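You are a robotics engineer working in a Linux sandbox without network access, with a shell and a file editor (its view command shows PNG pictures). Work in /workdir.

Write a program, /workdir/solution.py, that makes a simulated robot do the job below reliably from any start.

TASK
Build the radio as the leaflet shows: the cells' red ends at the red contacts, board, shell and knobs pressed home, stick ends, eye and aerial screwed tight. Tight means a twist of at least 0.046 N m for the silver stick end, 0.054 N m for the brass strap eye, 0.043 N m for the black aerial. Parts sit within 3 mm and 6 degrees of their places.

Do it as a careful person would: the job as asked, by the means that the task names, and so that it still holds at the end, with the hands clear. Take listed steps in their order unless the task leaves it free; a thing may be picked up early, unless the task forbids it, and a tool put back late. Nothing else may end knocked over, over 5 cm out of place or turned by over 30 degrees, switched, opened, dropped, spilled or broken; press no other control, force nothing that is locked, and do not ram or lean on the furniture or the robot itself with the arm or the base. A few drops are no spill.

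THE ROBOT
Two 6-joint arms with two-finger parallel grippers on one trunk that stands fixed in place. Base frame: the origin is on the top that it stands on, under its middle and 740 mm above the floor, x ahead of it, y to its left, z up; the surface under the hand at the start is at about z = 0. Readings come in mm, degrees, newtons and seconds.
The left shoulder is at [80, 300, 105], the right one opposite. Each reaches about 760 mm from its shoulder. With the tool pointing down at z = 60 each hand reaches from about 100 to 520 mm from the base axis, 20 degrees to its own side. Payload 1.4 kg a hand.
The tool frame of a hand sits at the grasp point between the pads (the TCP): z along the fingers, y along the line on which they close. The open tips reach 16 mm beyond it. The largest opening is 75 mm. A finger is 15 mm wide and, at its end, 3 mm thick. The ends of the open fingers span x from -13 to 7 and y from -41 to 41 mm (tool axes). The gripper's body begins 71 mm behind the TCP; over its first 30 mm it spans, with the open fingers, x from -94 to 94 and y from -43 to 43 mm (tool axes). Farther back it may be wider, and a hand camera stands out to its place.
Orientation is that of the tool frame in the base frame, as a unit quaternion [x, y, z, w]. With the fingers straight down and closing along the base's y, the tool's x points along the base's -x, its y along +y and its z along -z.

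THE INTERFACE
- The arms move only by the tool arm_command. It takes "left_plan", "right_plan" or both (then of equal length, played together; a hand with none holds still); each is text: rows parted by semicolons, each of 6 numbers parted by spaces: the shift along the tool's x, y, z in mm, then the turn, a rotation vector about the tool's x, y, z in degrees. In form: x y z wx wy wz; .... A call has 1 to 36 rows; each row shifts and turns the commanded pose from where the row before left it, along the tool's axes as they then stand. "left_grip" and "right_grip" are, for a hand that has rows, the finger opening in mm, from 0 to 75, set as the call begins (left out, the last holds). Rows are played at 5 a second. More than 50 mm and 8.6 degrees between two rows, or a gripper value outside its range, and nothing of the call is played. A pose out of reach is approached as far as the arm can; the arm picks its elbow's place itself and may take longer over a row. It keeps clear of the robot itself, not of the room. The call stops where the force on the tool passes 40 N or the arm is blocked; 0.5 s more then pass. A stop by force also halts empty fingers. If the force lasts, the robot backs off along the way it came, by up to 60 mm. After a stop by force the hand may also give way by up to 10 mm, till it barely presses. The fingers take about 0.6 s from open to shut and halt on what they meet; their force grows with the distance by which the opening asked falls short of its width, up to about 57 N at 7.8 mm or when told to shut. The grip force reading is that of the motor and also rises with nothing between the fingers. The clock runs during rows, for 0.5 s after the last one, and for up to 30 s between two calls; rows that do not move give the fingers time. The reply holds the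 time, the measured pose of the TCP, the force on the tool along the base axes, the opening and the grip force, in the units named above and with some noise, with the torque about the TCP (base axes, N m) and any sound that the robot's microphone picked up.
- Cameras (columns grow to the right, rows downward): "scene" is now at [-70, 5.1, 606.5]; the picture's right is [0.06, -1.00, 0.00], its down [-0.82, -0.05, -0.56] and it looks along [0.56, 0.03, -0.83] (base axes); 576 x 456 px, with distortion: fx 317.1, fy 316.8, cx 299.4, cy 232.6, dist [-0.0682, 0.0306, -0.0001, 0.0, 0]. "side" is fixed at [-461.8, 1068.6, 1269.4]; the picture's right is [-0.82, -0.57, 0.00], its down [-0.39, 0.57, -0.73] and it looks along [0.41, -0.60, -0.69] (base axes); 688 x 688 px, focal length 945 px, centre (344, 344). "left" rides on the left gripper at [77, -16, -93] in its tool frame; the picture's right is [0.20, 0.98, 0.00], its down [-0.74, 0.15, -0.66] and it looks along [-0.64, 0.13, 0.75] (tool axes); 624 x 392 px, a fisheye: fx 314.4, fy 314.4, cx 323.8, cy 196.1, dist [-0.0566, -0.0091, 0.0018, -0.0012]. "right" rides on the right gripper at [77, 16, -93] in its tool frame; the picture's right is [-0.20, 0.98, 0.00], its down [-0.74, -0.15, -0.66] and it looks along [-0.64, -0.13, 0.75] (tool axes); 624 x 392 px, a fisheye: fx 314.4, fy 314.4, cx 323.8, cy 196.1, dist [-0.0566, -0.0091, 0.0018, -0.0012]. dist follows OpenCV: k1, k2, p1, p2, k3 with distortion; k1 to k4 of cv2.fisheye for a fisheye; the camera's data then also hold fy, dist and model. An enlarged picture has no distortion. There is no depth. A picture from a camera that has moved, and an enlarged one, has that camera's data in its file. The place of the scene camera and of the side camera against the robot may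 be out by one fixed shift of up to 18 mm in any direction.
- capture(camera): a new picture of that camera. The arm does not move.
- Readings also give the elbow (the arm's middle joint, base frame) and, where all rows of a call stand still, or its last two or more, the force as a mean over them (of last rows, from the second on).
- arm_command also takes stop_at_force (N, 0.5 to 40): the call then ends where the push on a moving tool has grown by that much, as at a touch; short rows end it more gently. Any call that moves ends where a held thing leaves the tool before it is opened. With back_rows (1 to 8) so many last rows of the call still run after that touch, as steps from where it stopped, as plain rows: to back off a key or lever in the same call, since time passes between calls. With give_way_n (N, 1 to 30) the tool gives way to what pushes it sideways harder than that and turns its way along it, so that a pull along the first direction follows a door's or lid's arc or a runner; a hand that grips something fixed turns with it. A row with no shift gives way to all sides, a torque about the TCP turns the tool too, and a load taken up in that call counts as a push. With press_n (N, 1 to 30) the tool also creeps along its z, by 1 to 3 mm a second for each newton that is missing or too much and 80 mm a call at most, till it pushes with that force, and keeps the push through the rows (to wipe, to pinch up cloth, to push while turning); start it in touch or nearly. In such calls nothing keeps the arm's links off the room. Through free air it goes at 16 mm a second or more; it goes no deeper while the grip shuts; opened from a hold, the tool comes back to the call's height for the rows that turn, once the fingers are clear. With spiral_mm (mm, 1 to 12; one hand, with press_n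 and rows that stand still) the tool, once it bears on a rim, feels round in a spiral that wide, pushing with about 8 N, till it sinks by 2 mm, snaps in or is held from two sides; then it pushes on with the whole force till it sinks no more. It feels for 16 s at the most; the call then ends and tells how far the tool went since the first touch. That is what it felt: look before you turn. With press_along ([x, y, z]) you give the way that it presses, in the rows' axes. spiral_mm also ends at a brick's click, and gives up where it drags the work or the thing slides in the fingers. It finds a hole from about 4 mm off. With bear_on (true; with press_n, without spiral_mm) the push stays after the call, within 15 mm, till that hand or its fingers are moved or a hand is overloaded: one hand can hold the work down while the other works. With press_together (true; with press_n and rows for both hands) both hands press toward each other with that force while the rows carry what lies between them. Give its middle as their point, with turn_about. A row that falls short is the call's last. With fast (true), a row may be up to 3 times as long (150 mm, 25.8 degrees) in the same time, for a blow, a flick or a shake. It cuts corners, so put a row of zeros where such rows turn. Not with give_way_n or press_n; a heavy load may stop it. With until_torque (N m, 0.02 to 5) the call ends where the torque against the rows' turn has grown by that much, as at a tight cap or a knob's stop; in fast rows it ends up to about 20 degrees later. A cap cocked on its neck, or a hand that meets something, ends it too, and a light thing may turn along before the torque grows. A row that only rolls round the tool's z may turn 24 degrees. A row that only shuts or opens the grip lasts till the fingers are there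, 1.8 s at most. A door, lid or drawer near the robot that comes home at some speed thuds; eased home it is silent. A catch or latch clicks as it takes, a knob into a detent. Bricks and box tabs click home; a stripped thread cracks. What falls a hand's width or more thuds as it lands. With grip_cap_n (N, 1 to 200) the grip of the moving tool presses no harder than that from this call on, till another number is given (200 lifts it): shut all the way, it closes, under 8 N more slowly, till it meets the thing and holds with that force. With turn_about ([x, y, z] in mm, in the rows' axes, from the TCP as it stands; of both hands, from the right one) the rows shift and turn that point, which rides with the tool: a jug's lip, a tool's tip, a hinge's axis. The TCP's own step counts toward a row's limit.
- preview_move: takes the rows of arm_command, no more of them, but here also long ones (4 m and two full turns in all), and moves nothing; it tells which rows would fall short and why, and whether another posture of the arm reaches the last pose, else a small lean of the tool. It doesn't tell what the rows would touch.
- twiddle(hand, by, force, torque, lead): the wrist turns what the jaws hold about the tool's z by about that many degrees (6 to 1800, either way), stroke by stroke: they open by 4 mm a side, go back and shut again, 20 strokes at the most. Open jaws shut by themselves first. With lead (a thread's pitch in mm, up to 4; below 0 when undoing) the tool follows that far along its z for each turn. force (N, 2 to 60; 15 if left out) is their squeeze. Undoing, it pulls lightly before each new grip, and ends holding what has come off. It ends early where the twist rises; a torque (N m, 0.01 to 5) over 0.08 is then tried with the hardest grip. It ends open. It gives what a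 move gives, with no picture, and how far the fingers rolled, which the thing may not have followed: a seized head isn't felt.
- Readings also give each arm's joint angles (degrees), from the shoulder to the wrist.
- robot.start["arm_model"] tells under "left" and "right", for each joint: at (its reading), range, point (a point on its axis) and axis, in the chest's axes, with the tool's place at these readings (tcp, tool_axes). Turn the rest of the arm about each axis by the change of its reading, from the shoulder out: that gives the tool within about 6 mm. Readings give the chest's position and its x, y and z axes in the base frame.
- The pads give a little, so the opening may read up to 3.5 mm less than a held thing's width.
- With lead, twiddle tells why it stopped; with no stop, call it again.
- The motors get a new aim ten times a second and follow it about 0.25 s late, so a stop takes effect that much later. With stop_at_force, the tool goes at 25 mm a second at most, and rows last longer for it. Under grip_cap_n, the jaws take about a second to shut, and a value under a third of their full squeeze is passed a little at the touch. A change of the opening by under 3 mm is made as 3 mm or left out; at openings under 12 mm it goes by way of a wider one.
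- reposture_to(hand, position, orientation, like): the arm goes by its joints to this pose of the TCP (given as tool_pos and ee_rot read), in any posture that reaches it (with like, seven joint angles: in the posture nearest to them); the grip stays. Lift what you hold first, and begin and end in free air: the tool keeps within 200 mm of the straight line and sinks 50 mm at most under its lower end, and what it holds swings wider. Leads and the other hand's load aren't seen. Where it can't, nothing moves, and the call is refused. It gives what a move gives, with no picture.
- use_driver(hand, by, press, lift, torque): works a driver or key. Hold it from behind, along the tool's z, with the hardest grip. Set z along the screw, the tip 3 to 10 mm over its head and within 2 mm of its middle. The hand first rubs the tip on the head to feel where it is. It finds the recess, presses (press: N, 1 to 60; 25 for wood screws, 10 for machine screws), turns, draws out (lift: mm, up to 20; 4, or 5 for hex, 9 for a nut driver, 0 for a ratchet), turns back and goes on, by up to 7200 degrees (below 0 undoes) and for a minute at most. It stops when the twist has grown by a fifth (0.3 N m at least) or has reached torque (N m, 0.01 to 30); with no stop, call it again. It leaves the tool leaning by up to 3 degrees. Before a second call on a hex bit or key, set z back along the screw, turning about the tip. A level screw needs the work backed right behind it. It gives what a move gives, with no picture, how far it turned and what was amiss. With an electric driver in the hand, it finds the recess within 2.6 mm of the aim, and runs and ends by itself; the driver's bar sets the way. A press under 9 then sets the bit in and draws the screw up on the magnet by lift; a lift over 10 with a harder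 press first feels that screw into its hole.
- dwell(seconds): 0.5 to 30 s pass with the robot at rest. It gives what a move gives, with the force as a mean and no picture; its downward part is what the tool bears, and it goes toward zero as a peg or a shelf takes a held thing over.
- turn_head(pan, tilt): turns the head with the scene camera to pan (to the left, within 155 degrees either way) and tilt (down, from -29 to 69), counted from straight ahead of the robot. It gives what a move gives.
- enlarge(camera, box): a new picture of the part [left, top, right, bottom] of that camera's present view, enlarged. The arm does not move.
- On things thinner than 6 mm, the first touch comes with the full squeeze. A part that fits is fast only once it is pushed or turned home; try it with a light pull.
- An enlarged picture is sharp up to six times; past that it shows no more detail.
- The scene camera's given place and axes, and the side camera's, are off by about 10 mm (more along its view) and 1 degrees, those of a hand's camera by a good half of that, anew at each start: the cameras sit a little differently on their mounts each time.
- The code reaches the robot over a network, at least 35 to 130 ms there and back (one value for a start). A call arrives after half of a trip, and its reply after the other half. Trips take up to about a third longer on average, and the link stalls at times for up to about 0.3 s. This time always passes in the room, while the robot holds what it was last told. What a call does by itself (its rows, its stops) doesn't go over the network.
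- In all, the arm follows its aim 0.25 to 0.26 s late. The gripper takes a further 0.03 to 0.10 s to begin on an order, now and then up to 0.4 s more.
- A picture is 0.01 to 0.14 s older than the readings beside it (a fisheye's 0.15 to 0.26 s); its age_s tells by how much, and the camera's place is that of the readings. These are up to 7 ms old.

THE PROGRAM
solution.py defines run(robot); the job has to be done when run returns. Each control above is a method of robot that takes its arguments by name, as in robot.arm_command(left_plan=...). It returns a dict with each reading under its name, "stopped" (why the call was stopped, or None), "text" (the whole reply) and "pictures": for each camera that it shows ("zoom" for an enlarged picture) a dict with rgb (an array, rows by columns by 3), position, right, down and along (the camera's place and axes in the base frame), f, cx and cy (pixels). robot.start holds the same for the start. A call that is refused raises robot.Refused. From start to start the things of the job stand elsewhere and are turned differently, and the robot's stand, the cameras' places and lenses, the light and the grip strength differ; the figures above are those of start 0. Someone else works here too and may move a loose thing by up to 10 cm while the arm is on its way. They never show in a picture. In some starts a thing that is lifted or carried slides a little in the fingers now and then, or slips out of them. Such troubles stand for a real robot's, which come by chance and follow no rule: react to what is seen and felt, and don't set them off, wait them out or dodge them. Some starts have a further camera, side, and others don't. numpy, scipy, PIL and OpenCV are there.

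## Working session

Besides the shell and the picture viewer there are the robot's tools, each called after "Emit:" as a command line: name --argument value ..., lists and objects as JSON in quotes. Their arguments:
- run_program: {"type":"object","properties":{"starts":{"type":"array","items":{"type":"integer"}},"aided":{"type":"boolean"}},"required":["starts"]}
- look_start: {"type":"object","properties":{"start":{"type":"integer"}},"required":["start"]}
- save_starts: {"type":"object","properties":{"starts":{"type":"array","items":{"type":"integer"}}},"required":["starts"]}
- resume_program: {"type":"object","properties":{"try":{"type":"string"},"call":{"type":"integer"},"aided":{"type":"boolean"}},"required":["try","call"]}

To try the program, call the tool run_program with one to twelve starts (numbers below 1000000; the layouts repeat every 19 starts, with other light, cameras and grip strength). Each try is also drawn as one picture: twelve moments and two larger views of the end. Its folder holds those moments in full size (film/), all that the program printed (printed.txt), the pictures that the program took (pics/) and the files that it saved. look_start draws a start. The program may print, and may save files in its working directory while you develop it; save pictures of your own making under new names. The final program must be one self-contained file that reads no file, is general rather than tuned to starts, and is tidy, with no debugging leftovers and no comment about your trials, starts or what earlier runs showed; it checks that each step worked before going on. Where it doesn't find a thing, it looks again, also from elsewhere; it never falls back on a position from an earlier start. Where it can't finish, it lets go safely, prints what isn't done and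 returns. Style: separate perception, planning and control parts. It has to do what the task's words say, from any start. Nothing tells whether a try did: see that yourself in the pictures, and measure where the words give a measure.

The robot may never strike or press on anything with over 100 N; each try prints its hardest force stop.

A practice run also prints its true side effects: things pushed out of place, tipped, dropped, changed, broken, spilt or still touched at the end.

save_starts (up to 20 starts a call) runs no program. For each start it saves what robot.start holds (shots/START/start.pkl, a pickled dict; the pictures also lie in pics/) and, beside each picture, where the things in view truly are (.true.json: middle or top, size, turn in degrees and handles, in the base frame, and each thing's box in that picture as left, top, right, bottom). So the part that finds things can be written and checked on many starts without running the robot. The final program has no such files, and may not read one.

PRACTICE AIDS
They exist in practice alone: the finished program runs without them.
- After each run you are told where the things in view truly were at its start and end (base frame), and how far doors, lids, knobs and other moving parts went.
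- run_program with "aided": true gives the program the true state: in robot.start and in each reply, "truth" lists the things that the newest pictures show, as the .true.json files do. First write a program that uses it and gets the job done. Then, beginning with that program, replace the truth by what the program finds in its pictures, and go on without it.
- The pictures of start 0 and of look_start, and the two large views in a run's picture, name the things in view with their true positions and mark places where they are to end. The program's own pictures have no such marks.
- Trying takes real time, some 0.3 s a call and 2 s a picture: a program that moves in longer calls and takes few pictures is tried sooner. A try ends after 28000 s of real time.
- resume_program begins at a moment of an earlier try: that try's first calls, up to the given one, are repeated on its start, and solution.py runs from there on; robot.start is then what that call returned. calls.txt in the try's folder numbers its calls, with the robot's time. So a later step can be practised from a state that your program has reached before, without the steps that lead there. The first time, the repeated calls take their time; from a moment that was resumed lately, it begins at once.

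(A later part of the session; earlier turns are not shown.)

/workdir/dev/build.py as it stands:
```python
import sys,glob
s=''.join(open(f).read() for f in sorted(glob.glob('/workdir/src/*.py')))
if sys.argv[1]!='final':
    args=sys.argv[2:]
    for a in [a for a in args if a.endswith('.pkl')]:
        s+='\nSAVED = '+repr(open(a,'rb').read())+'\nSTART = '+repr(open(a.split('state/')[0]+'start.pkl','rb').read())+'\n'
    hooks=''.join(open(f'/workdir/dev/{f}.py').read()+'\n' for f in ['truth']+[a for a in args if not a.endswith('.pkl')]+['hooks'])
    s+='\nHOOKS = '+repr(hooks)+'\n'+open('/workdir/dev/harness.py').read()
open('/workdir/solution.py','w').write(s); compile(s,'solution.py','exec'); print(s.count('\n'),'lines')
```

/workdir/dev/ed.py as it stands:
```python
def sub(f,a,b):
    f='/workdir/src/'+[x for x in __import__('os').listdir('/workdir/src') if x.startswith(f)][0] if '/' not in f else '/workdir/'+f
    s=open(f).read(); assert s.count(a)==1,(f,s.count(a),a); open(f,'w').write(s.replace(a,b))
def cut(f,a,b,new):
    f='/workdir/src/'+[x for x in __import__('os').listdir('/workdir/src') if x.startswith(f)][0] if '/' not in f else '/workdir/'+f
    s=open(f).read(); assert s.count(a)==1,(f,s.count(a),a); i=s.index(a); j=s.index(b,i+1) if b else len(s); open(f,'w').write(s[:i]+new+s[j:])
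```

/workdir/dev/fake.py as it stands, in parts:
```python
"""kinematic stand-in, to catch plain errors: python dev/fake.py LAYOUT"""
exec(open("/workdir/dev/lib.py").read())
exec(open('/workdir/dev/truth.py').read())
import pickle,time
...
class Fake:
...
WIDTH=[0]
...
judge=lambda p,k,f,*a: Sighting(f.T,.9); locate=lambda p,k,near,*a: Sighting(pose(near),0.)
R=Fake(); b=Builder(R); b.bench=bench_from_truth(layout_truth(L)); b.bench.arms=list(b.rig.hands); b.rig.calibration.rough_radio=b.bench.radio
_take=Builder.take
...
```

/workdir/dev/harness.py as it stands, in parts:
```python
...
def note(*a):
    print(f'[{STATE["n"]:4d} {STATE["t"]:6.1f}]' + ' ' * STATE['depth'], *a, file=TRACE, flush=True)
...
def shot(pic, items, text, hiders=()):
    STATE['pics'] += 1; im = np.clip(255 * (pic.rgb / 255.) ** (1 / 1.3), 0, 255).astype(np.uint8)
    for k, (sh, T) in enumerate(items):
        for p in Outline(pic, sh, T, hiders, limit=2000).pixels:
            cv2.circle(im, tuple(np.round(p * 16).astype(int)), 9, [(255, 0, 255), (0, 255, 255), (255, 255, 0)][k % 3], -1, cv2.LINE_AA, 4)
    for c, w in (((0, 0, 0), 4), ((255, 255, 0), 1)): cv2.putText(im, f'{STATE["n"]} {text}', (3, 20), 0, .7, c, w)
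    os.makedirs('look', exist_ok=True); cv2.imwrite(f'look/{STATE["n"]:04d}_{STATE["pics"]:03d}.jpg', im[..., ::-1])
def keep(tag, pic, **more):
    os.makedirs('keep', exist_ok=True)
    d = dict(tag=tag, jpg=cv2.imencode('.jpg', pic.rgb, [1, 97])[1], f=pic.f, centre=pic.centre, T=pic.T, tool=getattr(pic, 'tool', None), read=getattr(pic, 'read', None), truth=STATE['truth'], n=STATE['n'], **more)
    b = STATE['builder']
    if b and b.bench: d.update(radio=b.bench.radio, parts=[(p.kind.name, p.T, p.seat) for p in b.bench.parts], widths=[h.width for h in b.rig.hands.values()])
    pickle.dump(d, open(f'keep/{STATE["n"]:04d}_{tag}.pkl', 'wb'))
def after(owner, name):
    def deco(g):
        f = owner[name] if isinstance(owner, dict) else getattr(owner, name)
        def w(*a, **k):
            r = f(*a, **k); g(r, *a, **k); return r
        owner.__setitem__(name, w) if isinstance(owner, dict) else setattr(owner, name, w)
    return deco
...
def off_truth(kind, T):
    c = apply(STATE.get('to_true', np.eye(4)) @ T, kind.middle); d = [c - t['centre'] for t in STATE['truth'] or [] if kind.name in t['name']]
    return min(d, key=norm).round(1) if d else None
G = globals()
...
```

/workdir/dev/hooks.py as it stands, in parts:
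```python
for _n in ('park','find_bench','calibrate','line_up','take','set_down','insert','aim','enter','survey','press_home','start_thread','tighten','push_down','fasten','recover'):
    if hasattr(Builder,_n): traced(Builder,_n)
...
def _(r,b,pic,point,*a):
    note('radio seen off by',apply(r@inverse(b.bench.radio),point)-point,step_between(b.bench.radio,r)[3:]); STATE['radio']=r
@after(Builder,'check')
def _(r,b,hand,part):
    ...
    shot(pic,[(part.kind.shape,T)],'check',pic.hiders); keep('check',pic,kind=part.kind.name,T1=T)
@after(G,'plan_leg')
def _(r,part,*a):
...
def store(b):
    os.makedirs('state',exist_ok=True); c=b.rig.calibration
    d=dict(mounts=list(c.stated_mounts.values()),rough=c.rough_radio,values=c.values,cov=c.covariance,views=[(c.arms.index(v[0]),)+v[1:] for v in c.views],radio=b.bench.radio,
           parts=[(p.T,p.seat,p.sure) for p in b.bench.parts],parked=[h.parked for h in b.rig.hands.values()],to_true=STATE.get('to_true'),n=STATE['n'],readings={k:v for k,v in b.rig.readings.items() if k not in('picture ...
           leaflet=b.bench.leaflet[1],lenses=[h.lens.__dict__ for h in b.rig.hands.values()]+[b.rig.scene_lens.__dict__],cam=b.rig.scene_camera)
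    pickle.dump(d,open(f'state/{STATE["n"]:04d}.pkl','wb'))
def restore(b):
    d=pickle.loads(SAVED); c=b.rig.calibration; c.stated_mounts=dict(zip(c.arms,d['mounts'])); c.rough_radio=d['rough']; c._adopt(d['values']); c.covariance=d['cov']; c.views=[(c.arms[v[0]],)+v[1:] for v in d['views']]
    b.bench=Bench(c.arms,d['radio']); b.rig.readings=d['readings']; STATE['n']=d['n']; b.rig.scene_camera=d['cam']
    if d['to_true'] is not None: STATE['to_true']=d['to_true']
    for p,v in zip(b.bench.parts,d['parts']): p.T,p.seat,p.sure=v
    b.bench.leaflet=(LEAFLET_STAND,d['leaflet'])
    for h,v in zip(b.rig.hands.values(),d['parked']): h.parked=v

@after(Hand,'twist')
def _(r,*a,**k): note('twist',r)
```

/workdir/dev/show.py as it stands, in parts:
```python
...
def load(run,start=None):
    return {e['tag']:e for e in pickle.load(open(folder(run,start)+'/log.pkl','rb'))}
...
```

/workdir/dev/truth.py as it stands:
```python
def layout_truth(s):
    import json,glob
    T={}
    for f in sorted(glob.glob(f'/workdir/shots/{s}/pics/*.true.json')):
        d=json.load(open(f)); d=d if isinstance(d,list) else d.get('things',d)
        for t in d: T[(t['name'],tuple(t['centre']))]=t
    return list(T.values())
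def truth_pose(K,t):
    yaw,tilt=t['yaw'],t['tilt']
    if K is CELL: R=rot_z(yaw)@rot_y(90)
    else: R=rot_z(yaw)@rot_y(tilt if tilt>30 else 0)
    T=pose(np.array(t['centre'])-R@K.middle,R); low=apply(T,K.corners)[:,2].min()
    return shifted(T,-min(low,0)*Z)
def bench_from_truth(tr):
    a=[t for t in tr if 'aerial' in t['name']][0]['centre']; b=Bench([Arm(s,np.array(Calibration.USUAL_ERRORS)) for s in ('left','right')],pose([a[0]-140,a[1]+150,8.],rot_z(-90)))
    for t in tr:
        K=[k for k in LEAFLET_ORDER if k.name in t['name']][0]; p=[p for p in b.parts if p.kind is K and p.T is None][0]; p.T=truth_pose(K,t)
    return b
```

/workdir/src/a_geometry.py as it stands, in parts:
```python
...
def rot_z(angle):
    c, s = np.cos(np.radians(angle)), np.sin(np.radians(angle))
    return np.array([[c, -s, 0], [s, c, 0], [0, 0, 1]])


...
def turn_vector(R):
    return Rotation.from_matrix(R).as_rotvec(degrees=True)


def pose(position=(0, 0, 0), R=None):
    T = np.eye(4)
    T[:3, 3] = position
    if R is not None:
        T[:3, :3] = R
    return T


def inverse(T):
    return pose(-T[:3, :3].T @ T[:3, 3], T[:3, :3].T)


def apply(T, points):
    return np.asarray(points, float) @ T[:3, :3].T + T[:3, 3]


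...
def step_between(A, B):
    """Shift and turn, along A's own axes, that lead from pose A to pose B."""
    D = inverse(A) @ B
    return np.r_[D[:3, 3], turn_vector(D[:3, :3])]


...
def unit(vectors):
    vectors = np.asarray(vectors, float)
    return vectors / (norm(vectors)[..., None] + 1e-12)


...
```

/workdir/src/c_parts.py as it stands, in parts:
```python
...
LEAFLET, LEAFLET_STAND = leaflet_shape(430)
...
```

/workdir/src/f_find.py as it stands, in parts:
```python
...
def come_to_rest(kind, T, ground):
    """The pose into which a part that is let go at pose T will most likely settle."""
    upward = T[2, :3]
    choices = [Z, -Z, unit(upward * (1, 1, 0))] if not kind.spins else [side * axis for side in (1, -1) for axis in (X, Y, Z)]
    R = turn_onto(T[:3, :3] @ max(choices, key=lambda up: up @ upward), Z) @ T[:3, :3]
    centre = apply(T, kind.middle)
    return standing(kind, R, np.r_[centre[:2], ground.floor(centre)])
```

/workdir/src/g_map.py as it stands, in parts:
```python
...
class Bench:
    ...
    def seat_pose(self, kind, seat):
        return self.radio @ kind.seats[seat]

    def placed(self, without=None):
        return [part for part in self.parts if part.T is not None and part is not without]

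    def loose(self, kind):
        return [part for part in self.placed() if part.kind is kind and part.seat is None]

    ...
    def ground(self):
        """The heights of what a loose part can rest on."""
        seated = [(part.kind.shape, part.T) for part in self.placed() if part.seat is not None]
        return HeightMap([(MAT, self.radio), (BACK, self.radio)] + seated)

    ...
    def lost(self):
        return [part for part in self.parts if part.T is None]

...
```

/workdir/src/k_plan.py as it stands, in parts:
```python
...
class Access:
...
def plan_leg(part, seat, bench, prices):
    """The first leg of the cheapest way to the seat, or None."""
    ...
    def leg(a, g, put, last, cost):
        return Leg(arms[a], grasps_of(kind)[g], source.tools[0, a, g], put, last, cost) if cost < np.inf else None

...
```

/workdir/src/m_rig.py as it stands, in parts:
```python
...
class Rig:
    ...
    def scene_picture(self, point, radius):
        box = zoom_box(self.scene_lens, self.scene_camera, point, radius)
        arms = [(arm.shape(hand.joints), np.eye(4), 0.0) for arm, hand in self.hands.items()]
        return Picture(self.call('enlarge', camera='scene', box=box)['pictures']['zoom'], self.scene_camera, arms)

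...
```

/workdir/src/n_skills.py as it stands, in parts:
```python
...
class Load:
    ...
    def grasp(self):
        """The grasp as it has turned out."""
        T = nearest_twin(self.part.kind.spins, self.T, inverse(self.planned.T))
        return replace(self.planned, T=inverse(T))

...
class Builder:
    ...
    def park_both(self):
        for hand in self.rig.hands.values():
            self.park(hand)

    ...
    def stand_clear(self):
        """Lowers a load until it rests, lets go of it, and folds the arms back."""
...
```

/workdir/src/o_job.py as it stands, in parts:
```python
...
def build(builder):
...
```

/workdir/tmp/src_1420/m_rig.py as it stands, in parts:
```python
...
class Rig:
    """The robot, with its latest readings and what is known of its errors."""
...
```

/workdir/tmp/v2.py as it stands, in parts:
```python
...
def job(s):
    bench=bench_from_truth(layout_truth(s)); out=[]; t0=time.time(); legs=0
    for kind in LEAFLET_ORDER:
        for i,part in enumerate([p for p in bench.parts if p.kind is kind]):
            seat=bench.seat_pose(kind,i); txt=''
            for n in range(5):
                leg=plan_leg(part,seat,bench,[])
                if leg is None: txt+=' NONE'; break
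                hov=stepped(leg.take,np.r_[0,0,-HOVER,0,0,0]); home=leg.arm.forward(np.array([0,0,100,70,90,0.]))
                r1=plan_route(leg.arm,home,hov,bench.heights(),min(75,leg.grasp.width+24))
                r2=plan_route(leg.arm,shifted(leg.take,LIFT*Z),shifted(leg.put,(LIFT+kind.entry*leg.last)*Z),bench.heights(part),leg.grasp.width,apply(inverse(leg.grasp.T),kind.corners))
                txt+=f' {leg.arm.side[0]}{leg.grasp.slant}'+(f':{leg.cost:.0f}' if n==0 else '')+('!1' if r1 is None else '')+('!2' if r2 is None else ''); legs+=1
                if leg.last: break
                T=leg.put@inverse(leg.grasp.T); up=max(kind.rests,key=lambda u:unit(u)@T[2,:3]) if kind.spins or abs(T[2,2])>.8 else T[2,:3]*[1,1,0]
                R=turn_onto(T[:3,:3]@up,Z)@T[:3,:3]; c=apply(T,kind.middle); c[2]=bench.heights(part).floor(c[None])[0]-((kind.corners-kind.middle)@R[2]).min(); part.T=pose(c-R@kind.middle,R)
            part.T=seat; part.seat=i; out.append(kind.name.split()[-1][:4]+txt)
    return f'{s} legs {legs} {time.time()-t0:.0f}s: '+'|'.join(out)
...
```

```bash
cd /workdir && export PYTHONPATH=$PYTHONPATH:/workdir/dev OMP_NUM_THREADS=1 OPENBLAS_NUM_THREADS=1 && cat > tmp/e5.py <<'E'
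from ed import *
sub('dev/hooks.py',"for _n in ('park','find_bench','calibrate','line_up','take','set_down','insert','aim','enter','survey','press_home','start_thread','tighten','push_down','fasten','recover'):",
 "for _n in ('find_bench','calibrate','line_up','take','set_down','insert','carry_over','aim','enter','survey','hunt','press_home','start_thread','tighten','push_down','fasten','finish','check','recover','stand_clear'):")
cut('dev/hooks.py',"@after(Builder,'check')","@after(G,'plan_leg')",'''_spic=Rig.scene_picture
def _sp(s,*a):
    STATE['pic']=_spic(s,*a); return STATE['pic']
Rig.scene_picture=_sp
@after(Builder,'sight_seated')
def _(r,b,view,part):
    note('seated',part.kind.name,r[0],round(r[1],2),'seat vs truth',off_truth(part.kind,part.T)); pic=STATE['pic']; T=STATE['radio']@inverse(b.bench.radio)@part.T
    shot(pic,[(part.kind.shape,T)],f'check {r[1]:.2f}',pic.hiders); keep('check',pic,kind=part.kind.name,T1=T)
@after(Builder,'sight_load')
def _(r,b,seat):
    a,h=r; k=b.load.part.kind; note('MISS',k.name,(a-h)[:3,3],turn_vector(a[:3,:3]@h[:3,:3].T))
@after(G,'next_aim')
def _(r,c,ray):
    if c: note('next aim',r,'ray',unit(ray))
@after(Bench,'search')
def _(r,b,*a):
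    note('found',[(p.kind.name,apply(p.T,p.kind.middle).round().tolist()) for p in b.placed() if not p.sure and p.seat is None],'LOST',[p.kind.name for p in b.lost()])
    for p in b.placed():
        if p.seat is None and STATE.get('surveys'): shot(STATE['builder'].rig.scene_picture(apply(p.T,p.kind.middle),p.kind.radius+30),[(p.kind.shape,p.T)],p.kind.name) if not p.sure and p.T is not STATE['known'].get(p) else 0
    STATE['surveys']=1; STATE['known']={p:p.T for p in b.parts}
_bi=build_in
def build_in(b,kind,seat):
    note('STEP',kind.name,seat); store(b)
    try: return _bi(b,kind,seat)
    except Setback as e: note('FAILED',kind.name,e); print(STATE['n'],kind.name,seat,e); raise
_ready=get_ready
def get_ready(b): return restore(b) if G.get('SAVED') else _ready(b)
''')
sub('dev/hooks.py',"parts=[(p.T,p.seat,p.sure) for p in b.bench.parts]","parts=[(p.T,p.seat,p.sure,p.fast,p.turned) for p in b.bench.parts]")
sub('dev/hooks.py',"p.T,p.seat,p.sure=v","p.T,p.seat,p.sure,p.fast,p.turned=v")
sub('dev/hooks.py',"def _(r,*a,**k): note('twist',r)","def _(r,*a,**k): note('twist',round(r[0]),r[1])")
sub('dev/hooks.py',"    note('radio seen off by',apply(r@inverse(b.bench.radio),point)-point,step_between(b.bench.radio,r)[3:]); STATE['radio']=r","    note('radio seen off by',apply(r@inverse(b.bench.radio),point)-point,step_between(b.bench.radio,r)[3:],'' if r is not b.bench.radio else 'NOFIT'); STATE['radio']=r")
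cut('dev/fake.py',"R=Fake()",None,'''R=Fake(); b=Builder(R); b.bench=real_bench(L); b.bench.arms=list(b.rig.hands); b.rig.calibration.rough_radio=b.bench.radio
_take=Builder.take
def take(s,part,leg): WIDTH[0]=leg.grasp.width; R.turn=0; print('   leg',leg.arm.side,leg.grasp.slant,leg.last,round(leg.cost,1)); return _take(s,part,leg)
Builder.take=take; Builder.survey=lambda s:s.park_both()
_bi=build_in
def build_in(b,kind,seat):
    print(kind.name,R.n,round(R.t))
    try: _bi(b,kind,seat)
    except Setback as e: print('SETBACK',e); raise
b.park_both(); build(b); b.stand_clear()
print(R.n,R.t)
''')
open('/workdir/dev/truth.py','a').write('''def real_bench(L):
    b=bench_from_truth(layout_truth(L)); d=pickle.load(open(f'/workdir/tmp/lay{L}.pkl','rb')); b.leaflet=(LEAFLET_STAND,d['leaflet'])
    for p,T in zip(b.parts,d['parts']): p.T=T
    return b
''')
sub('tmp/v2.py','bench=bench_from_truth(layout_truth(s));','bench=real_bench(s);')
sub('tmp/v2.py','''        for i,part in enumerate([p for p in bench.parts if p.kind is kind]):
            seat=bench.seat_pose(kind,i); txt=\'\'''','''        for i in range(len(kind.seats)):
            seat=bench.seat_pose(kind,i); txt=''; P=bench.loose(kind); part=P[0] if len(P)==1 else min(P,key=lambda p:getattr(plan_leg(p,seat,bench,[]),'cost',1e9))''')
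cut('tmp/v2.py','                T=leg.put@inverse','            part.T=seat','''                part.T=come_to_rest(kind,leg.put@inverse(leg.grasp.T),bench.ground())
''')
E
python tmp/e5.py && (python dev/fake.py 1 > tmp/f1.out 2>&1 & python dev/fake.py 9 > tmp/f9.out 2>&1; wait); tr '\n' ';' < tmp/f1.out | cut -c1-2500; echo; tail -n 60 tmp/f9.out | tr '\n' ';' | cut -c1-2500
```

```text
main board 2 11;   leg left 15 False 16.3;   leg left 0 True 0.2;cell 37 58;   leg left 90 True -0.8;cell 56 79;   leg left 90 True -0.8;radio module 75 99;   leg right 0 False 15.1;   leg left 0 True 0.4;display 110 163;   leg left 0 False 13.7;   leg left 0 True -1.1;red gimbal 143 207;   leg left 0 True 1.5;blue gimbal 162 232;   leg right 15 True 8.0;switch 182 263;   leg left 15 True 12.0;switch 202 295;   leg right 15 True 7.8;front shell 222 324;   leg left 0 True -2.1;front shell 249 356;strap eye 256 369;   leg left 45 False 27.8;   leg left 0 True 2.5;knob 314 504;   leg left 0 True -1.9;knob 335 532;   leg left 0 True 7.2;stick end 356 561;   leg left 52 False 29.4;   leg left 0 True 4.3;stick end 411 689;   leg right 52 False 29.9;   leg left 0 True 4.8;aerial 472 842;   leg left 15 True 14.6;517 960.9999999999968;

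   leg left 15 True 8.8;blue gimbal 167 269;   leg right 15 True 10.7;switch 187 299;   leg right 0 False 14.9;   leg left 0 True 0.5;switch 221 353;   leg right 0 False 14.8;   leg left 0 True 0.3;front shell 256 411;   leg left 0 True -2.0;front shell 284 447;strap eye 291 459;   leg left 90 False 40.5;   leg right 45 False 25.4;   leg left 0 True 2.4;knob 365 632;   leg left 0 True -1.8;knob 386 660;   leg left 0 True 0.2;stick end 407 687;   leg right 52 False 33.7;   leg left 0 True 4.6;stick end 468 840;SETBACK no hand can get the stick end to its seat;stick end 469 847;SETBACK no hand can get the stick end to its seat;stick end 469 847;SETBACK no hand can get the stick end to its seat;stick end 469 847;SETBACK no hand can get the stick end to its seat;stick end 469 847;SETBACK no hand can get the stick end to its seat;stick end 469 847;SETBACK no hand can get the stick end to its seat;stick end 469 847;SETBACK no hand can get the stick end to its seat;stick end 469 847;SETBACK no hand can get the stick end to its seat;stick end 469 847;SETBACK no hand can get the stick end to its seat;stick end 469 847;SETBACK no hand can get the stick end to its seat;stick end 469 847;SETBACK no hand can get the stick end to its seat;Traceback (most recent call last):;  File "/workdir/dev/fake.py", line 49, in <module>;    b.park_both(); build(b); b.stand_clear();                   ~~~~~^^^;  File "/workdir/src/o_job.py", line 57, in build;    build_in(builder, *steps[0]);    ~~~~~~~~^^^^^^^^^^^^^^^^^^^^;  File "/workdir/dev/fake.py", line 47, in build_in;    try: _bi(b,kind,seat);         ~~~^^^^^^^^^^^^^;  File "/workdir/src/o_job.py", line 41, in build_in;    leg = builder.line_up(part, seat);  File "/workdir/src/n_skills.py", line 222, in line_up;    raise Setback(f'no hand can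 get the {part.kind.name} to its seat');Setback: no hand can get the stick end to its seat;
```

```bash
cd /workdir && export PYTHONPATH=$PYTHONPATH:/workdir/dev OMP_NUM_THREADS=1 OPENBLAS_NUM_THREADS=1 && python - <<'E'
from ed import *
sub('dev/hooks.py',"def get_ready(b): return restore(b) if G.get('SAVED') else _ready(b)","""def get_ready(b):
    if G.get('SAVED'): return restore(b)
    a=[t['centre'] for t in STATE['truth'] or [] if 'aerial' in t['name']]
    _ready(b)
    if a: STATE['to_true']=pose([a[0][0]-140,a[0][1]+150,8.],rot_z(-90))@inverse(b.bench.radio)""")
E
python dev/build.py dev && (nohup python tmp/v2.py > tmp/v2.out 2>&1 &)
```

```text
2794 lines
```

Emit:
run_program --starts '[77,78,80,84,87,89,91,92]' --aided true

```text
start 77: the program ran to its end; ended at 2200 s after 1394 calls; force stops 0; side effects: none; picture: runs/023_start77/film.png
truly, at the start (base frame, mm): yellow cell middle [155.0, 31.0, 9.0], turned -68.0 degrees; yellow cell middle [300.0, -10.0, 17.0], turned -90.0 degrees; black display middle [207.0, -37.0, 22.0], turned 18.0 degrees; purple radio module middle [231.0, -278.0, 30.0], turned -60.0 degrees; red gimbal middle [466.0, 267.0, 32.0], turned -162.0 degrees; orange switch middle [347.0, -175.0, 32.0], turned -117.0 degrees; blue gimbal middle [378.0, -274.0, 32.0], turned 140.0 degrees; orange switch middle [359.0, -113.0, 32.0], turned 34.0 degrees; green main board middle [310.0, -110.0, 15.0], turned -90.0 degrees; white front shell middle [255.0, 448.0, 21.0], turned 45.0 degrees; silver stick end middle [405.0, -140.0, 14.0], turned -119.0 degrees; black knob middle [212.0, 252.0, 16.0], turned 89.0 degrees; silver stick end middle [336.0, -212.0, 14.0], turned 119.0 degrees; black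 knob middle [280.0, 282.0, 16.0], turned 175.0 degrees; brass strap eye middle [379.0, 261.0, 16.0], turned 180.0 degrees; black aerial middle [455.0, -10.0, 48.0], turned -90.0 degrees
truly, at the end (base frame, mm): yellow cell middle [256.0, 184.0, 22.0], turned -92.0 degrees; yellow cell middle [254.0, 98.0, 22.0], turned -91.0 degrees; black display middle [282.0, 140.0, 26.0], turned -91.0 degrees; purple radio module middle [370.0, 139.0, 34.0], turned 90.0 degrees; red gimbal middle [320.0, 194.0, 36.0], turned 90.0 degrees; orange switch middle [372.0, 212.0, 36.0], turned 90.0 degrees; blue gimbal middle [318.0, 86.0, 36.0], turned -90.0 degrees; orange switch middle [370.0, 67.0, 36.0], turned 89.0 degrees; green main board middle [329.0, 140.0, 24.0], turned -91.0 degrees; white front shell middle [315.0, 140.0, 33.0], turned -91.0 degrees; silver stick end middle [320.0, 194.0, 60.0], turned 83.0 degrees; black knob middle [371.0, 183.0, 54.0], turned -134.0 degrees; silver stick end middle [318.0, 86.0, 60.0], turned 147.0 degrees; black knob middle [369.0, 95.0, 54.0], turned -116.0 degrees; brass strap eye middle [304.0, 140.0, 58.0], turned -87.0 degrees; black aerial middle [370.0, 139.0, 87.0], turned 139.0 degrees
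710 switch 1 the switch does not go into its guides
907 knob 0 the knob is not where it was
1269 aerial 0 the fingers did not close on the aerial
The radio is built.
real 5325 cpu 330

start 78: the program ran to its end; ended at 697 s after 529 calls; force stops 0; side effects: none; picture: runs/023_start78/film.png
truly, at the start (base frame, mm): yellow cell middle [200.0, -10.0, 17.0], turned -90.0 degrees; yellow cell middle [250.0, -10.0, 17.0], turned -90.0 degrees; black display middle [297.0, -273.0, 22.0], turned -179.0 degrees; purple radio module middle [186.0, -227.0, 30.0], turned -24.0 degrees; red gimbal middle [408.0, 238.0, 32.0], turned -140.0 degrees; orange switch middle [167.0, -32.0, 32.0], turned -150.0 degrees; blue gimbal middle [391.0, -183.0, 32.0], turned -140.0 degrees; orange switch middle [354.0, -101.0, 32.0], turned 112.0 degrees; green main board middle [252.0, -123.0, 15.0], turned -32.0 degrees; white front shell middle [232.0, 501.0, 21.0], turned -50.0 degrees; silver stick end middle [334.0, -194.0, 14.0], turned -68.0 degrees; black knob middle [216.0, 257.0, 16.0], turned -136.0 degrees; silver stick end middle [385.0, -253.0, 14.0], turned -172.0 degrees; black knob middle [248.0, 316.0, 16.0], turned 71.0 degrees; brass strap eye middle [377.0, 316.0, 16.0], turned -93.0 degrees; black aerial middle [405.0, -10.0, 48.0], turned -90.0 degrees
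truly, at the end (base frame, mm): yellow cell middle [204.0, 182.0, 22.0], turned -90.0 degrees; yellow cell middle [204.0, 97.0, 22.0], turned -90.0 degrees; black display middle [231.0, 140.0, 26.0], turned -90.0 degrees; purple radio module middle [320.0, 140.0, 34.0], turned 90.0 degrees; red gimbal middle [268.0, 194.0, 36.0], turned 180.0 degrees; orange switch middle [167.0, -32.0, 32.0], turned -150.0 degrees; blue gimbal middle [269.0, 85.0, 36.0], turned -180.0 degrees; orange switch middle [320.0, 213.0, 36.0], turned 90.0 degrees; green main board middle [279.0, 140.0, 24.0], turned -90.0 degrees; white front shell middle [232.0, 501.0, 21.0], turned -50.0 degrees; silver stick end middle [333.0, -195.0, 14.0], turned -119.0 degrees; black knob middle [216.0, 257.0, 16.0], turned -136.0 degrees; silver stick end middle [385.0, -252.0, 14.0], turned 126.0 degrees; black knob middle [248.0, 316.0, 16.0], turned 71.0 degrees; brass strap eye middle [376.0, 312.0, 16.0], turned -92.0 degrees; black aerial middle [405.0, -10.0, 48.0], turned -90.0 degrees
~~~~~~~^^^^^^^^^^^^^^^^^^^^^^^^^^^^^^^^^^^^^^^^^
  File "solution.py", line 2771, in w
    r = f(*a, **k); g(r, *a, **k); return r
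  File "solution.py", line 1223, in search
    tried[key] = self.sight(view(point, 2 * kind.radius + 15), part, point, kind.radius / 2)
                 ~~~~~~~~~~^^^^^^^^^^^^^^^^^^^^^^^^^^^^^^^^^^^^^^^^^^^^^^^^^^^^^^^^^^^^^^^^^
  File "solution.py", line 1198, in sight
    sighting = locate(picture, kind, near, reach, ground, hiders, others)
  File "solution.py", line 998, in locate
    return best_of(sightings)
  File "solution.py", line 1006, in best_of
    return max(sightings, key=lambda sighting: sighting.score)
ValueError: max() iterable argument is empty

real 1971 cpu 193

start 80: the program ran to its end; ended at 1731 s after 948 calls; force stops 0; side effects: none; picture: runs/023_start80/film.png
truly, at the start (base frame, mm): yellow cell middle [154.0, -24.0, 9.0], turned -108.0 degrees; yellow cell middle [300.0, -110.0, 17.0], turned -90.0 degrees; black display middle [484.0, -222.0, 22.0], turned -62.0 degrees; purple radio module middle [307.0, -375.0, 30.0], turned -103.0 degrees; red gimbal middle [483.0, 0.0, 32.0], turned 103.0 degrees; orange switch middle [444.0, -377.0, 32.0], turned -159.0 degrees; blue gimbal middle [223.0, -358.0, 32.0], turned 156.0 degrees; orange switch middle [474.0, -311.0, 32.0], turned -30.0 degrees; green main board middle [310.0, -210.0, 15.0], turned -90.0 degrees; white front shell middle [322.0, 383.0, 21.0], turned 45.0 degrees; silver stick end middle [397.0, -245.0, 14.0], turned -160.0 degrees; black knob middle [250.0, 175.0, 16.0], turned -90.0 degrees; silver stick end middle [413.0, -323.0, 14.0], turned -104.0 degrees; black knob middle [302.0, 193.0, 16.0], turned 83.0 degrees; brass strap eye middle [436.0, 219.0, 16.0], turned -29.0 degrees; black aerial middle [455.0, -110.0, 48.0],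 turned -90.0 degrees
truly, at the end (base frame, mm): yellow cell middle [256.0, 83.0, 22.0], turned -91.0 degrees; yellow cell middle [254.0, -1.0, 22.0], turned -91.0 degrees; black display middle [282.0, 40.0, 26.0], turned -91.0 degrees; purple radio module middle [370.0, 39.0, 34.0], turned 90.0 degrees; red gimbal middle [320.0, 94.0, 36.0], turned -90.0 degrees; orange switch middle [372.0, 112.0, 36.0], turned -91.0 degrees; blue gimbal middle [318.0, -14.0, 36.0], turned 179.0 degrees; orange switch middle [370.0, -34.0, 36.0], turned 89.0 degrees; green main board middle [329.0, 40.0, 24.0], turned -91.0 degrees; white front shell middle [315.0, 40.0, 33.0], turned -91.0 degrees; silver stick end middle [318.0, -14.0, 60.0], turned -39.0 degrees; black knob middle [369.0, -5.0, 54.0], turned -91.0 degrees; silver stick end middle [320.0, 94.0, 60.0], turned 139.0 degrees; black knob middle [371.0, 83.0, 54.0], turned -22.0 degrees; brass strap eye middle [304.0, 40.0, 58.0], turned -40.0 degrees; black aerial middle [370.0, 39.0, 87.0], turned 25.0 degrees
453 front shell 0 the left arm stopped short: stopped in row 4 (left hand): the held thing left the tool; the commanded pose is now the measured one
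The radio is built.
real 4165 cpu 241

start 84: the program ran to its end; ended at 1022 s after 735 calls; force stops 0; side effects: none; picture: runs/023_start84/film.png
truly, at the start (base frame, mm): yellow cell middle [217.0, -20.0, 17.0], turned -110.0 degrees; yellow cell middle [300.0, -10.0, 17.0], turned -90.0 degrees; black display middle [458.0, -93.0, 22.0], turned -101.0 degrees; purple radio module middle [336.0, -276.0, 30.0], turned 179.0 degrees; red gimbal middle [504.0, 156.0, 32.0], turned 24.0 degrees; orange switch middle [469.0, -214.0, 32.0], turned -4.0 degrees; blue gimbal middle [250.0, -197.0, 32.0], turned 112.0 degrees; orange switch middle [212.0, -115.0, 32.0], turned -155.0 degrees; green main board middle [283.0, -99.0, 15.0], turned 50.0 degrees; white front shell middle [325.0, 504.0, 21.0], turned -76.0 degrees; silver stick end middle [381.0, -194.0, 14.0], turned 161.0 degrees; black knob middle [268.0, 328.0, 16.0], turned 162.0 degrees; silver stick end middle [388.0, -259.0, 14.0], turned -91.0 degrees; black knob middle [305.0, 275.0, 16.0], turned -90.0 degrees; brass strap eye middle [394.0, 303.0, 16.0], turned 115.0 degrees; black aerial middle [455.0, -10.0, 48.0], turned -90.0 degrees
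truly, at the end (base frame, mm): yellow cell middle [256.0, 183.0, 22.0], turned -90.0 degrees; yellow cell middle [255.0, 99.0, 22.0], turned -90.0 degrees; black display middle [283.0, 140.0, 26.0], turned -90.0 degrees; purple radio module middle [371.0, 141.0, 34.0], turned -90.0 degrees; red gimbal middle [320.0, 194.0, 36.0], turned 90.0 degrees; orange switch middle [371.0, 67.0, 36.0], turned 88.0 degrees; blue gimbal middle [320.0, 86.0, 36.0], turned -180.0 degrees; orange switch middle [372.0, 213.0, 36.0], turned -90.0 degrees; green main board middle [330.0, 140.0, 24.0], turned -90.0 degrees; white front shell middle [316.0, 141.0, 36.0], turned -89.0 degrees; silver stick end middle [382.0, -194.0, 14.0], turned 161.0 degrees; black knob middle [268.0, 328.0, 16.0], turned 162.0 degrees; silver stick end middle [388.0, -259.0, 14.0], turned -91.0 degrees; black knob middle [305.0, 275.0, 16.0], turned -90.0 degrees; brass strap eye middle [395.0, 303.0, 16.0], turned 115.0 degrees; black aerial middle [455.0, -10.0, 48.0], turned -90.0 degrees
393 red gimbal 0 the red gimbal has shifted too far in the fingers
635 front shell 0 the front shell is not on its seat
646 front shell 0 the cell is not on its seat
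655 cell 0 no hand can get the cell to its seat
663 cell 0 no hand can get the cell to its seat
671 cell 0 no hand can get the cell to its seat
679 cell 0 no hand can get the cell to its seat
687 cell 0 no hand can get the cell to its seat
695 cell 0 no hand can get the cell to its seat
703 cell 0 no hand can get the cell to its seat
711 cell 0 no hand can get the cell to its seat
719 cell 0 no hand can get the cell to its seat
727 cell 0 no hand can get the cell to its seat
735 cell 0 no hand can get the cell to its seat
Giving up: no hand can get the cell to its seat.
Not built in: cell, front shell, strap eye, knob, knob, stick end, stick end, aerial.
real 2697 cpu 237

start 87: the program ran to its end; ended at 918 s after 789 calls; force stops 0; side effects: none; picture: runs/023_start87/film.png
truly, at the start (base frame, mm): yellow cell middle [250.0, 40.0, 17.0], turned -90.0 degrees; yellow cell middle [300.0, 40.0, 17.0], turned -90.0 degrees; black display middle [245.0, -149.0, 22.0], turned 81.0 degrees; purple radio module middle [223.0, -229.0, 30.0], turned -5.0 degrees; red gimbal middle [454.0, 130.0, 32.0], turned -131.0 degrees; orange switch middle [430.0, -36.0, 32.0], turned 153.0 degrees; blue gimbal middle [359.0, -239.0, 30.0], turned -61.0 degrees; orange switch middle [469.0, -205.0, 32.0], turned 161.0 degrees; green main board middle [310.0, -60.0, 15.0], turned -90.0 degrees; white front shell middle [313.0, 511.0, 21.0], turned 88.0 degrees; silver stick end middle [430.0, -87.0, 14.0], turned 121.0 degrees; black knob middle [245.0, 333.0, 16.0], turned 127.0 degrees; silver stick end middle [414.0, -144.0, 14.0], turned -101.0 degrees; black knob middle [310.0, 345.0, 16.0], turned 51.0 degrees; brass strap eye middle [430.0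, 286.0, 16.0], turned 163.0 degrees; black aerial middle [455.0, 40.0, 48.0], turned -90.0 degrees
truly, at the end (base frame, mm): yellow cell middle [254.0, 231.0, 22.0], turned -90.0 degrees; yellow cell middle [254.0, 148.0, 22.0], turned -90.0 degrees; black display middle [281.0, 190.0, 26.0], turned -90.0 degrees; purple radio module middle [369.0, 190.0, 34.0], turned 90.0 degrees; red gimbal middle [318.0, 244.0, 36.0], turned -180.0 degrees; orange switch middle [370.0, 263.0, 36.0], turned 90.0 degrees; blue gimbal middle [318.0, 136.0, 36.0], turned -180.0 degrees; orange switch middle [469.0, -205.0, 32.0], turned 161.0 degrees; green main board middle [329.0, 190.0, 24.0], turned -90.0 degrees; white front shell middle [313.0, 511.0, 21.0], turned 88.0 degrees; silver stick end middle [429.0, -86.0, 14.0], turned 138.0 degrees; black knob middle [245.0, 333.0, 16.0], turned 127.0 degrees; silver stick end middle [413.0, -145.0, 14.0], turned -122.0 degrees; black knob middle [310.0, 345.0, 16.0], turned 51.0 degrees; brass strap eye middle [426.0, 287.0, 16.0], turned 164.0 degrees; black aerial middle [455.0, 40.0, 48.0], turned -90.0 degrees
544 blue gimbal 0 the blue gimbal does not go into its guides
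708 switch 1 no hand can get the switch to its seat
717 switch 1 no hand can get the switch to its seat
725 switch 1 no hand can get the switch to its seat
733 switch 1 no hand can get the switch to its seat
741 switch 1 no hand can get the switch to its seat
749 switch 1 no hand can get the switch to its seat
757 switch 1 no hand can get the switch to its seat
765 switch 1 no hand can get the switch to its seat
773 switch 1 no hand can get the switch to its seat
781 switch 1 no hand can get the switch to its seat
789 switch 1 no hand can get the switch to its seat
Giving up: no hand can get the switch to its seat.
Not built in: switch, front shell, strap eye, knob, knob, stick end, stick end, aerial.
real 2609 cpu 269

start 89: the program ran to its end; ended at 870 s after 637 calls; force stops 1, the hardest at 45 N; side effects: none; picture: runs/023_start89/film.png
truly, at the start (base frame, mm): yellow cell middle [206.0, -16.0, 17.0], turned 24.0 degrees; yellow cell middle [323.0, -87.0, 17.0], turned -170.0 degrees; black display middle [225.0, -115.0, 22.0], turned 172.0 degrees; purple radio module middle [215.0, -217.0, 30.0], turned 52.0 degrees; red gimbal middle [483.0, 160.0, 32.0], turned -161.0 degrees; orange switch middle [296.0, -276.0, 32.0], turned -104.0 degrees; blue gimbal middle [452.0, -193.0, 32.0], turned -36.0 degrees; orange switch middle [422.0, -327.0, 8.0], turned -104.0 degrees; green main board middle [283.0, -130.0, 15.0], turned -93.0 degrees; white front shell middle [314.0, 473.0, 21.0], turned 61.0 degrees; silver stick end middle [352.0, -169.0, 14.0], turned 147.0 degrees; black knob middle [244.0, 332.0, 16.0], turned -173.0 degrees; silver stick end middle [348.0, -254.0, 14.0], turned -126.0 degrees; black knob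 middle [305.0, 275.0, 16.0], turned -90.0 degrees; brass strap eye middle [362.0, 321.0, 16.0], turned 108.0 degrees; black aerial middle [455.0, -10.0, 48.0], turned -90.0 degrees
truly, at the end (base frame, mm): yellow cell middle [255.0, 182.0, 22.0], turned -90.0 degrees; yellow cell middle [255.0, 98.0, 22.0], turned -90.0 degrees; black display middle [282.0, 140.0, 26.0], turned -89.0 degrees; purple radio module middle [370.0, 140.0, 34.0], turned 91.0 degrees; red gimbal middle [319.0, 194.0, 36.0], turned 180.0 degrees; orange switch middle [140.0, -68.0, 24.0], turned -80.0 degrees; blue gimbal middle [318.0, 86.0, 36.0], turned 0.0 degrees; orange switch middle [129.0, 60.0, 8.0], turned -101.0 degrees; green main board middle [329.0, 140.0, 24.0], turned -90.0 degrees; white front shell middle [314.0, 473.0, 21.0], turned 61.0 degrees; silver stick end middle [352.0, -169.0, 14.0], turned 147.0 degrees; black knob middle [244.0, 332.0, 16.0], turned -173.0 degrees; silver stick end middle [348.0, -254.0, 14.0], turned -126.0 degrees; black knob middle [305.0, 275.0, 16.0], turned -90.0 degrees; brass strap eye middle [361.0, 321.0, 16.0], turned 108.0 degrees; black aerial middle [455.0, -10.0, 48.0], turned -90.0 degrees
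513 switch 0 the switch does not go into its guides
572 switch 0 the right arm stopped short: stopped in row 28 (right hand): the force on the tool passed its limit at 45 N (the readings are from after the stop); the commanded pose is now the measured one
~~~~~~~^^^^^^^^^^^^^^^^^^^^^^^^^^^^^^^^^^^^^^^^^
  File "solution.py", line 2771, in w
    r = f(*a, **k); g(r, *a, **k); return r
  File "solution.py", line 1223, in search
    tried[key] = self.sight(view(point, 2 * kind.radius + 15), part, point, kind.radius / 2)
                 ~~~~~~~~~~^^^^^^^^^^^^^^^^^^^^^^^^^^^^^^^^^^^^^^^^^^^^^^^^^^^^^^^^^^^^^^^^^
  File "solution.py", line 1198, in sight
    sighting = locate(picture, kind, near, reach, ground, hiders, others)
  File "solution.py", line 998, in locate
    return best_of(sightings)
  File "solution.py", line 1006, in best_of
    return max(sightings, key=lambda sighting: sighting.score)
ValueError: max() iterable argument is empty

real 2227 cpu 200

start 91: the program ran to its end; ended at 812 s after 658 calls; force stops 0; side effects: none; picture: runs/023_start91/film.png
truly, at the start (base frame, mm): yellow cell middle [200.0, 40.0, 17.0], turned -90.0 degrees; yellow cell middle [250.0, 40.0, 17.0], turned -90.0 degrees; black display middle [336.0, -98.0, 22.0], turned 20.0 degrees; purple radio module middle [142.0, -217.0, 27.0], turned -51.0 degrees; red gimbal middle [413.0, 152.0, 32.0], turned -137.0 degrees; orange switch middle [319.0, -54.0, 32.0], turned -152.0 degrees; blue gimbal middle [444.0, -89.0, 32.0], turned 43.0 degrees; orange switch middle [164.0, 34.0, 32.0], turned 48.0 degrees; green main board middle [266.0, -41.0, 15.0], turned 69.0 degrees; white front shell middle [304.0, 541.0, 21.0], turned -72.0 degrees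; silver stick end middle [383.0, -151.0, 14.0], turned -109.0 degrees; black knob middle [200.0, 325.0, 16.0], turned -90.0 degrees; silver stick end middle [290.0, -212.0, 14.0], turned 155.0 degrees; black knob middle [219.0, 361.0, 16.0], turned -171.0 degrees; brass strap eye middle [292.0, 373.0, 16.0], turned -59.0 degrees; black aerial middle [405.0, 40.0, 48.0], turned -90.0 degrees
truly, at the end (base frame, mm): yellow cell middle [204.0, 148.0, 22.0], turned -90.0 degrees; yellow cell middle [204.0, 231.0, 22.0], turned -90.0 degrees; black display middle [232.0, 190.0, 26.0], turned -90.0 degrees; purple radio module middle [319.0, 190.0, 34.0], turned -90.0 degrees; red gimbal middle [269.0, 244.0, 36.0], turned 0.0 degrees; orange switch middle [320.0, 264.0, 36.0], turned 90.0 degrees; blue gimbal middle [269.0, 137.0, 36.0], turned -90.0 degrees; orange switch middle [321.0, 117.0, 36.0], turned -91.0 degrees; green main board middle [279.0, 190.0, 24.0], turned -89.0 degrees; white front shell middle [304.0, 541.0, 21.0], turned -72.0 degrees; silver stick end middle [383.0, -154.0, 14.0], turned -103.0 degrees; black knob middle [200.0, 325.0, 16.0], turned -90.0 degrees; silver stick end middle [289.0, -211.0, 14.0], turned 152.0 degrees; black knob middle [219.0, 361.0, 16.0], turned -171.0 degrees; brass strap eye middle [289.0, 377.0, 16.0], turned -60.0 degrees; black aerial middle [405.0, 40.0, 48.0], turned -90.0 degrees
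311 display 0 the right arm stopped short: stopped in row 27 (right hand): the held thing left the tool; the commanded pose is now the measured one
508 front shell 0 there is no free place for the front shell
523 front shell 0 there is no free place for the front shell
538 front shell 0 there is no free place for the front shell
553 front shell 0 there is no free place for the front shell
568 front shell 0 there is no free place for the front shell
583 front shell 0 there is no free place for the front shell
598 front shell 0 there is no free place for the front shell
613 front shell 0 there is no free place for the front shell
628 front shell 0 there is no free place for the front shell
643 front shell 0 there is no free place for the front shell
658 front shell 0 there is no free place for the front shell
Giving up: there is no free place for the front shell.
Not built in: front shell, strap eye, knob, knob, stick end, stick end, aerial.
real 2321 cpu 270

start 92: the program ran to its end; ended at 501 s after 371 calls; force stops 0; side effects: none; picture: runs/023_start92/film.png
truly, at the start (base frame, mm): yellow cell middle [250.0, -10.0, 17.0], turned -90.0 degrees; yellow cell middle [300.0, -10.0, 17.0], turned -90.0 degrees; black display middle [208.0, -151.0, 22.0], turned 158.0 degrees; purple radio module middle [477.0, -128.0, 30.0], turned 133.0 degrees; red gimbal middle [504.0, 10.0, 32.0], turned 158.0 degrees; orange switch middle [260.0, -185.0, 32.0], turned -14.0 degrees; blue gimbal middle [246.0, -294.0, 29.0], turned 159.0 degrees; orange switch middle [419.0, -181.0, 32.0], turned 95.0 degrees; green main board middle [319.0, -92.0, 15.0], turned 99.0 degrees; white front shell middle [278.0, 473.0, 21.0], turned 9.0 degrees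; silver stick end middle [364.0, -136.0, 14.0], turned -139.0 degrees; black knob middle [196.0, 242.0, 8.0], turned -50.0 degrees; silver stick end middle [351.0, -254.0, 14.0], turned -158.0 degrees; black knob middle [298.0, 313.0, 16.0], turned 82.0 degrees; brass strap eye middle [387.0, 289.0, 16.0], turned -118.0 degrees; black aerial middle [455.0, -10.0, 48.0], turned -90.0 degrees
truly, at the end (base frame, mm): yellow cell middle [254.0, 182.0, 22.0], turned -90.0 degrees; yellow cell middle [254.0, 97.0, 22.0], turned -90.0 degrees; black display middle [282.0, 139.0, 26.0], turned -90.0 degrees; purple radio module middle [370.0, 140.0, 34.0], turned -90.0 degrees; red gimbal middle [504.0, 10.0, 32.0], turned 158.0 degrees; orange switch middle [260.0, -185.0, 32.0], turned -13.0 degrees; blue gimbal middle [246.0, -294.0, 29.0], turned 159.0 degrees; orange switch middle [419.0, -181.0, 32.0], turned 95.0 degrees; green main board middle [329.0, 140.0, 24.0], turned -90.0 degrees; white front shell middle [278.0, 473.0, 21.0], turned 9.0 degrees; silver stick end middle [363.0, -142.0, 14.0], turned -95.0 degrees; black knob middle [196.0, 242.0, 8.0], turned -50.0 degrees; silver stick end middle [351.0, -255.0, 14.0], turned -89.0 degrees; black knob middle [298.0, 313.0, 16.0], turned 82.0 degrees; brass strap eye middle [384.0, 285.0, 16.0], turned -117.0 degrees; black aerial middle [455.0, -10.0, 48.0], turned -90.0 degrees
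257 red gimbal 0 no hand can get the red gimbal to its seat
272 red gimbal 0 no hand can get the red gimbal to its seat
283 red gimbal 0 no hand can get the red gimbal to its seat
294 red gimbal 0 no hand can get the red gimbal to its seat
305 red gimbal 0 no hand can get the red gimbal to its seat
316 red gimbal 0 no hand can get the red gimbal to its seat
327 red gimbal 0 no hand can get the red gimbal to its seat
338 red gimbal 0 no hand can get the red gimbal to its seat
349 red gimbal 0 no hand can get the red gimbal to its seat
360 red gimbal 0 no hand can get the red gimbal to its seat
371 red gimbal 0 no hand can get the red gimbal to its seat
Giving up: no hand can get the red gimbal to its seat.
Not built in: red gimbal, blue gimbal, switch, switch, front shell, strap eye, knob, knob, stick end, stick end, aerial.
real 1349 cpu 143
```

```bash
cd /workdir; cat tmp/v2.out; cat dev/tr.sh
```

```text
0 legs 21 25s: boar r0:9|cell l90:2|cell r90:18 r90|modu r15:9|disp r0:3|gimb l0:4|gimb r0:4|swit l15:16|swit r90:53 l52 l0|shel l0:3|eye l0:6|knob l0:1|knob r0:6|end r52:33 l0|end r52:33 l0|aeri l15:18
1 legs 22 23s: boar l15:19 l0|cell l90:2|cell l90:2|modu r0:18 l0|disp l0:17 l0|gimb l0:4|gimb r15:11|swit l15:15|swit r15:11|shel l0:1|eye l45:31 l0|knob l0:1|knob l0:10|end l52:32 l0|end r52:33 l0|aeri l15:18
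2 legs 22 21s: boar r0:18 l0|cell l90:2|cell r90:19 l90|modu r15:14|disp r15:12|gimb l0:4|gimb r0:7|swit l0:4|swit l15:11|shel l0:1|eye l45:34 l0|knob l0:1|knob l0:6|end r52:33 l0|end r90:48 l52 l0|aeri l0:11
3 legs 23 35s: boar l0:11|cell l90:2|cell l90:2|modu l15:9|disp l0:17 l0|gimb l0:7|gimb r15:11|swit l0:4|swit r108:48 l45 l0|shel l0:5|eye l45:34 l0|knob l0:1|knob l72:43 r45 l0|end r90:47 l52 l0|end NONE|aeri l0:10
4 legs 25 32s: boar r0:18 l0|cell l90:2|cell r90:2|modu r15:9|disp r0:18 l0|gimb r30:23 l0|gimb r0:4|swit r0:22 l0|swit r0:5|shel l0:1|eye l90:43 l45 l0|knob l0:2|knob l0:5|end r52:34 l0|end r52:39 r0|aeri r0:27 l0
5 legs 21 24s: boar r0:9|cell l90:2|cell r90:2|modu r15:9|disp r0:3|gimb l0:7|gimb l30:24 l0|swit r0:19 l0|swit r0:9|shel l0:1|eye l45:28 l0|knob l0:1|knob l108:50 l45 l0|end r52:33 l0|end NONE|aeri l15:18
6 legs 15 13s: boar l0:4|cell l90:2|cell NONE|modu l0:4|disp r0:3|gimb l0:5|gimb r0:4|swit r0:19 l0|swit r0:8|shel l0:1|eye l0:6|knob l0:1|knob NONE|end r52:39 l0|end NONE|aeri l15:18
7 legs 25 34s: boar r0:18 l0|cell NONE|cell r90:18 l90|modu r15:11|disp r0:3|gimb l0:5|gimb r0:4|swit r0:22 l0|swit l52:34 r0|shel l0:1|eye l90:44 l45 l0|knob l0:2|knob l0:13|end r52:39 l0|end r90:50 r52 r0|aeri r0:27 l0
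8 legs 24 29s: boar r0:18 l0|cell l90:2|cell l90:2|modu r0:18 l0|disp r15:18 l0|gimb l15:11|gimb r15:11|swit l0:4|swit r15:11|shel l0:2|eye l90:43 r45 l0|knob l0:1|knob l0:4|end r52:33 l0|end r90:49 l52 l0|aeri l15:20
9 legs 23 33s: boar r0:18 l0|cell l90:2|cell l90:2|modu r0:18 l0|disp r0:17 l0|gimb l15:12|gimb r15:14|swit r0:18 l0|swit r0:18 l0|shel l0:1|eye l90:44 r45 l0|knob l0:1|knob l0:3|end r52:37 l0|end NONE|aeri l0:11
10 legs 25 42s: boar r0:18 l0|cell l90:2|cell r90:17 l90|modu l15:14|disp l0:2|gimb l30:23 l0|gimb r15:11|swit l15:12|swit r90:41 r45 l0|shel l0:1|eye l52:29 l0|knob l0:1|knob l0:4|end r52:33 l0|end r90:48 l52 l0|aeri l15:18
11 legs 24 34s: boar l0:4|cell l90:2|cell l90:2|modu r0:18 l0|disp l15:12|gimb l15:11|gimb r15:15|swit l15:11|swit r0:18 l0|shel l0:1|eye l72:46 l52 l0|knob l0:1|knob l0:3|end r90:48 l52 l0|end r90:51 l52 l0|aeri l0:11
multiprocessing.pool.RemoteTraceback: 
"""
Traceback (most recent call last):
  File "/workdir/tmp/v2.py", line 11, in job
    leg=plan_leg(part,seat,bench,[])
  File "/workdir/src/k_plan.py", line 272, in plan_leg
    _, puts, onward = stopovers(kind, part.T, goal.costs[0], bench, heights, prices)
                      ~~~~~~~~~^^^^^^^^^^^^^^^^^^^^^^^^^^^^^^^^^^^^^^^^^^^^^^^^^^^^^
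  File "/workdir/src/k_plan.py", line 245, in stopovers
    raise Setback(f'there is no free place for the {kind.name}')
Setback: there is no free place for the front shell
"""

The above exception was the direct cause of the following exception:

Traceback (most recent call last):
  File "/workdir/tmp/v2.py", line 21, in <module>
    for r in Pool(2).imap(job,[int(a) for a in sys.argv[1:]] or range(19)): print(r,flush=True)
             ~~~~~~~~~~~~^^^^^^^^^^^^^^^^^^^^^^^^^^^^^^^^^^^^^^^^^^^^^^^^^
Setback: there is no free place for the front shell
#!/bin/bash
# tr.sh RUNDIR FROM TO [all]
awk -v a=$2 -v b=$3 '{n=substr($0,2,4)+0} n>=a && n<=b' runs/$1/trace.txt | sed -E 's/ ?\|? ?stops so far: [0-9]+, the hardest at [0-9]+ N//; s/\(the readings are from after the stop\); the commanded pose is now the measured one//g; s/\| stopped in row.*//' | grep -v "\] *park$" | { if [ -z "$4" ]; then grep -v " \. . arm_com [0-9]*  \[[^]]*\] F \[[^]]*\] w [0-9.]* [-0-9.]* *$" | grep -v "{'[a-z]*_grip': [0-9.]*} \[[^]]*\] F \[[^]]*\] w [0-9.]* [-0-9.]* *$"; else cat; fi; } | sed 's/np.float64//; s/array//; s/  */ /g' | cut -c1-${W:-230}
```

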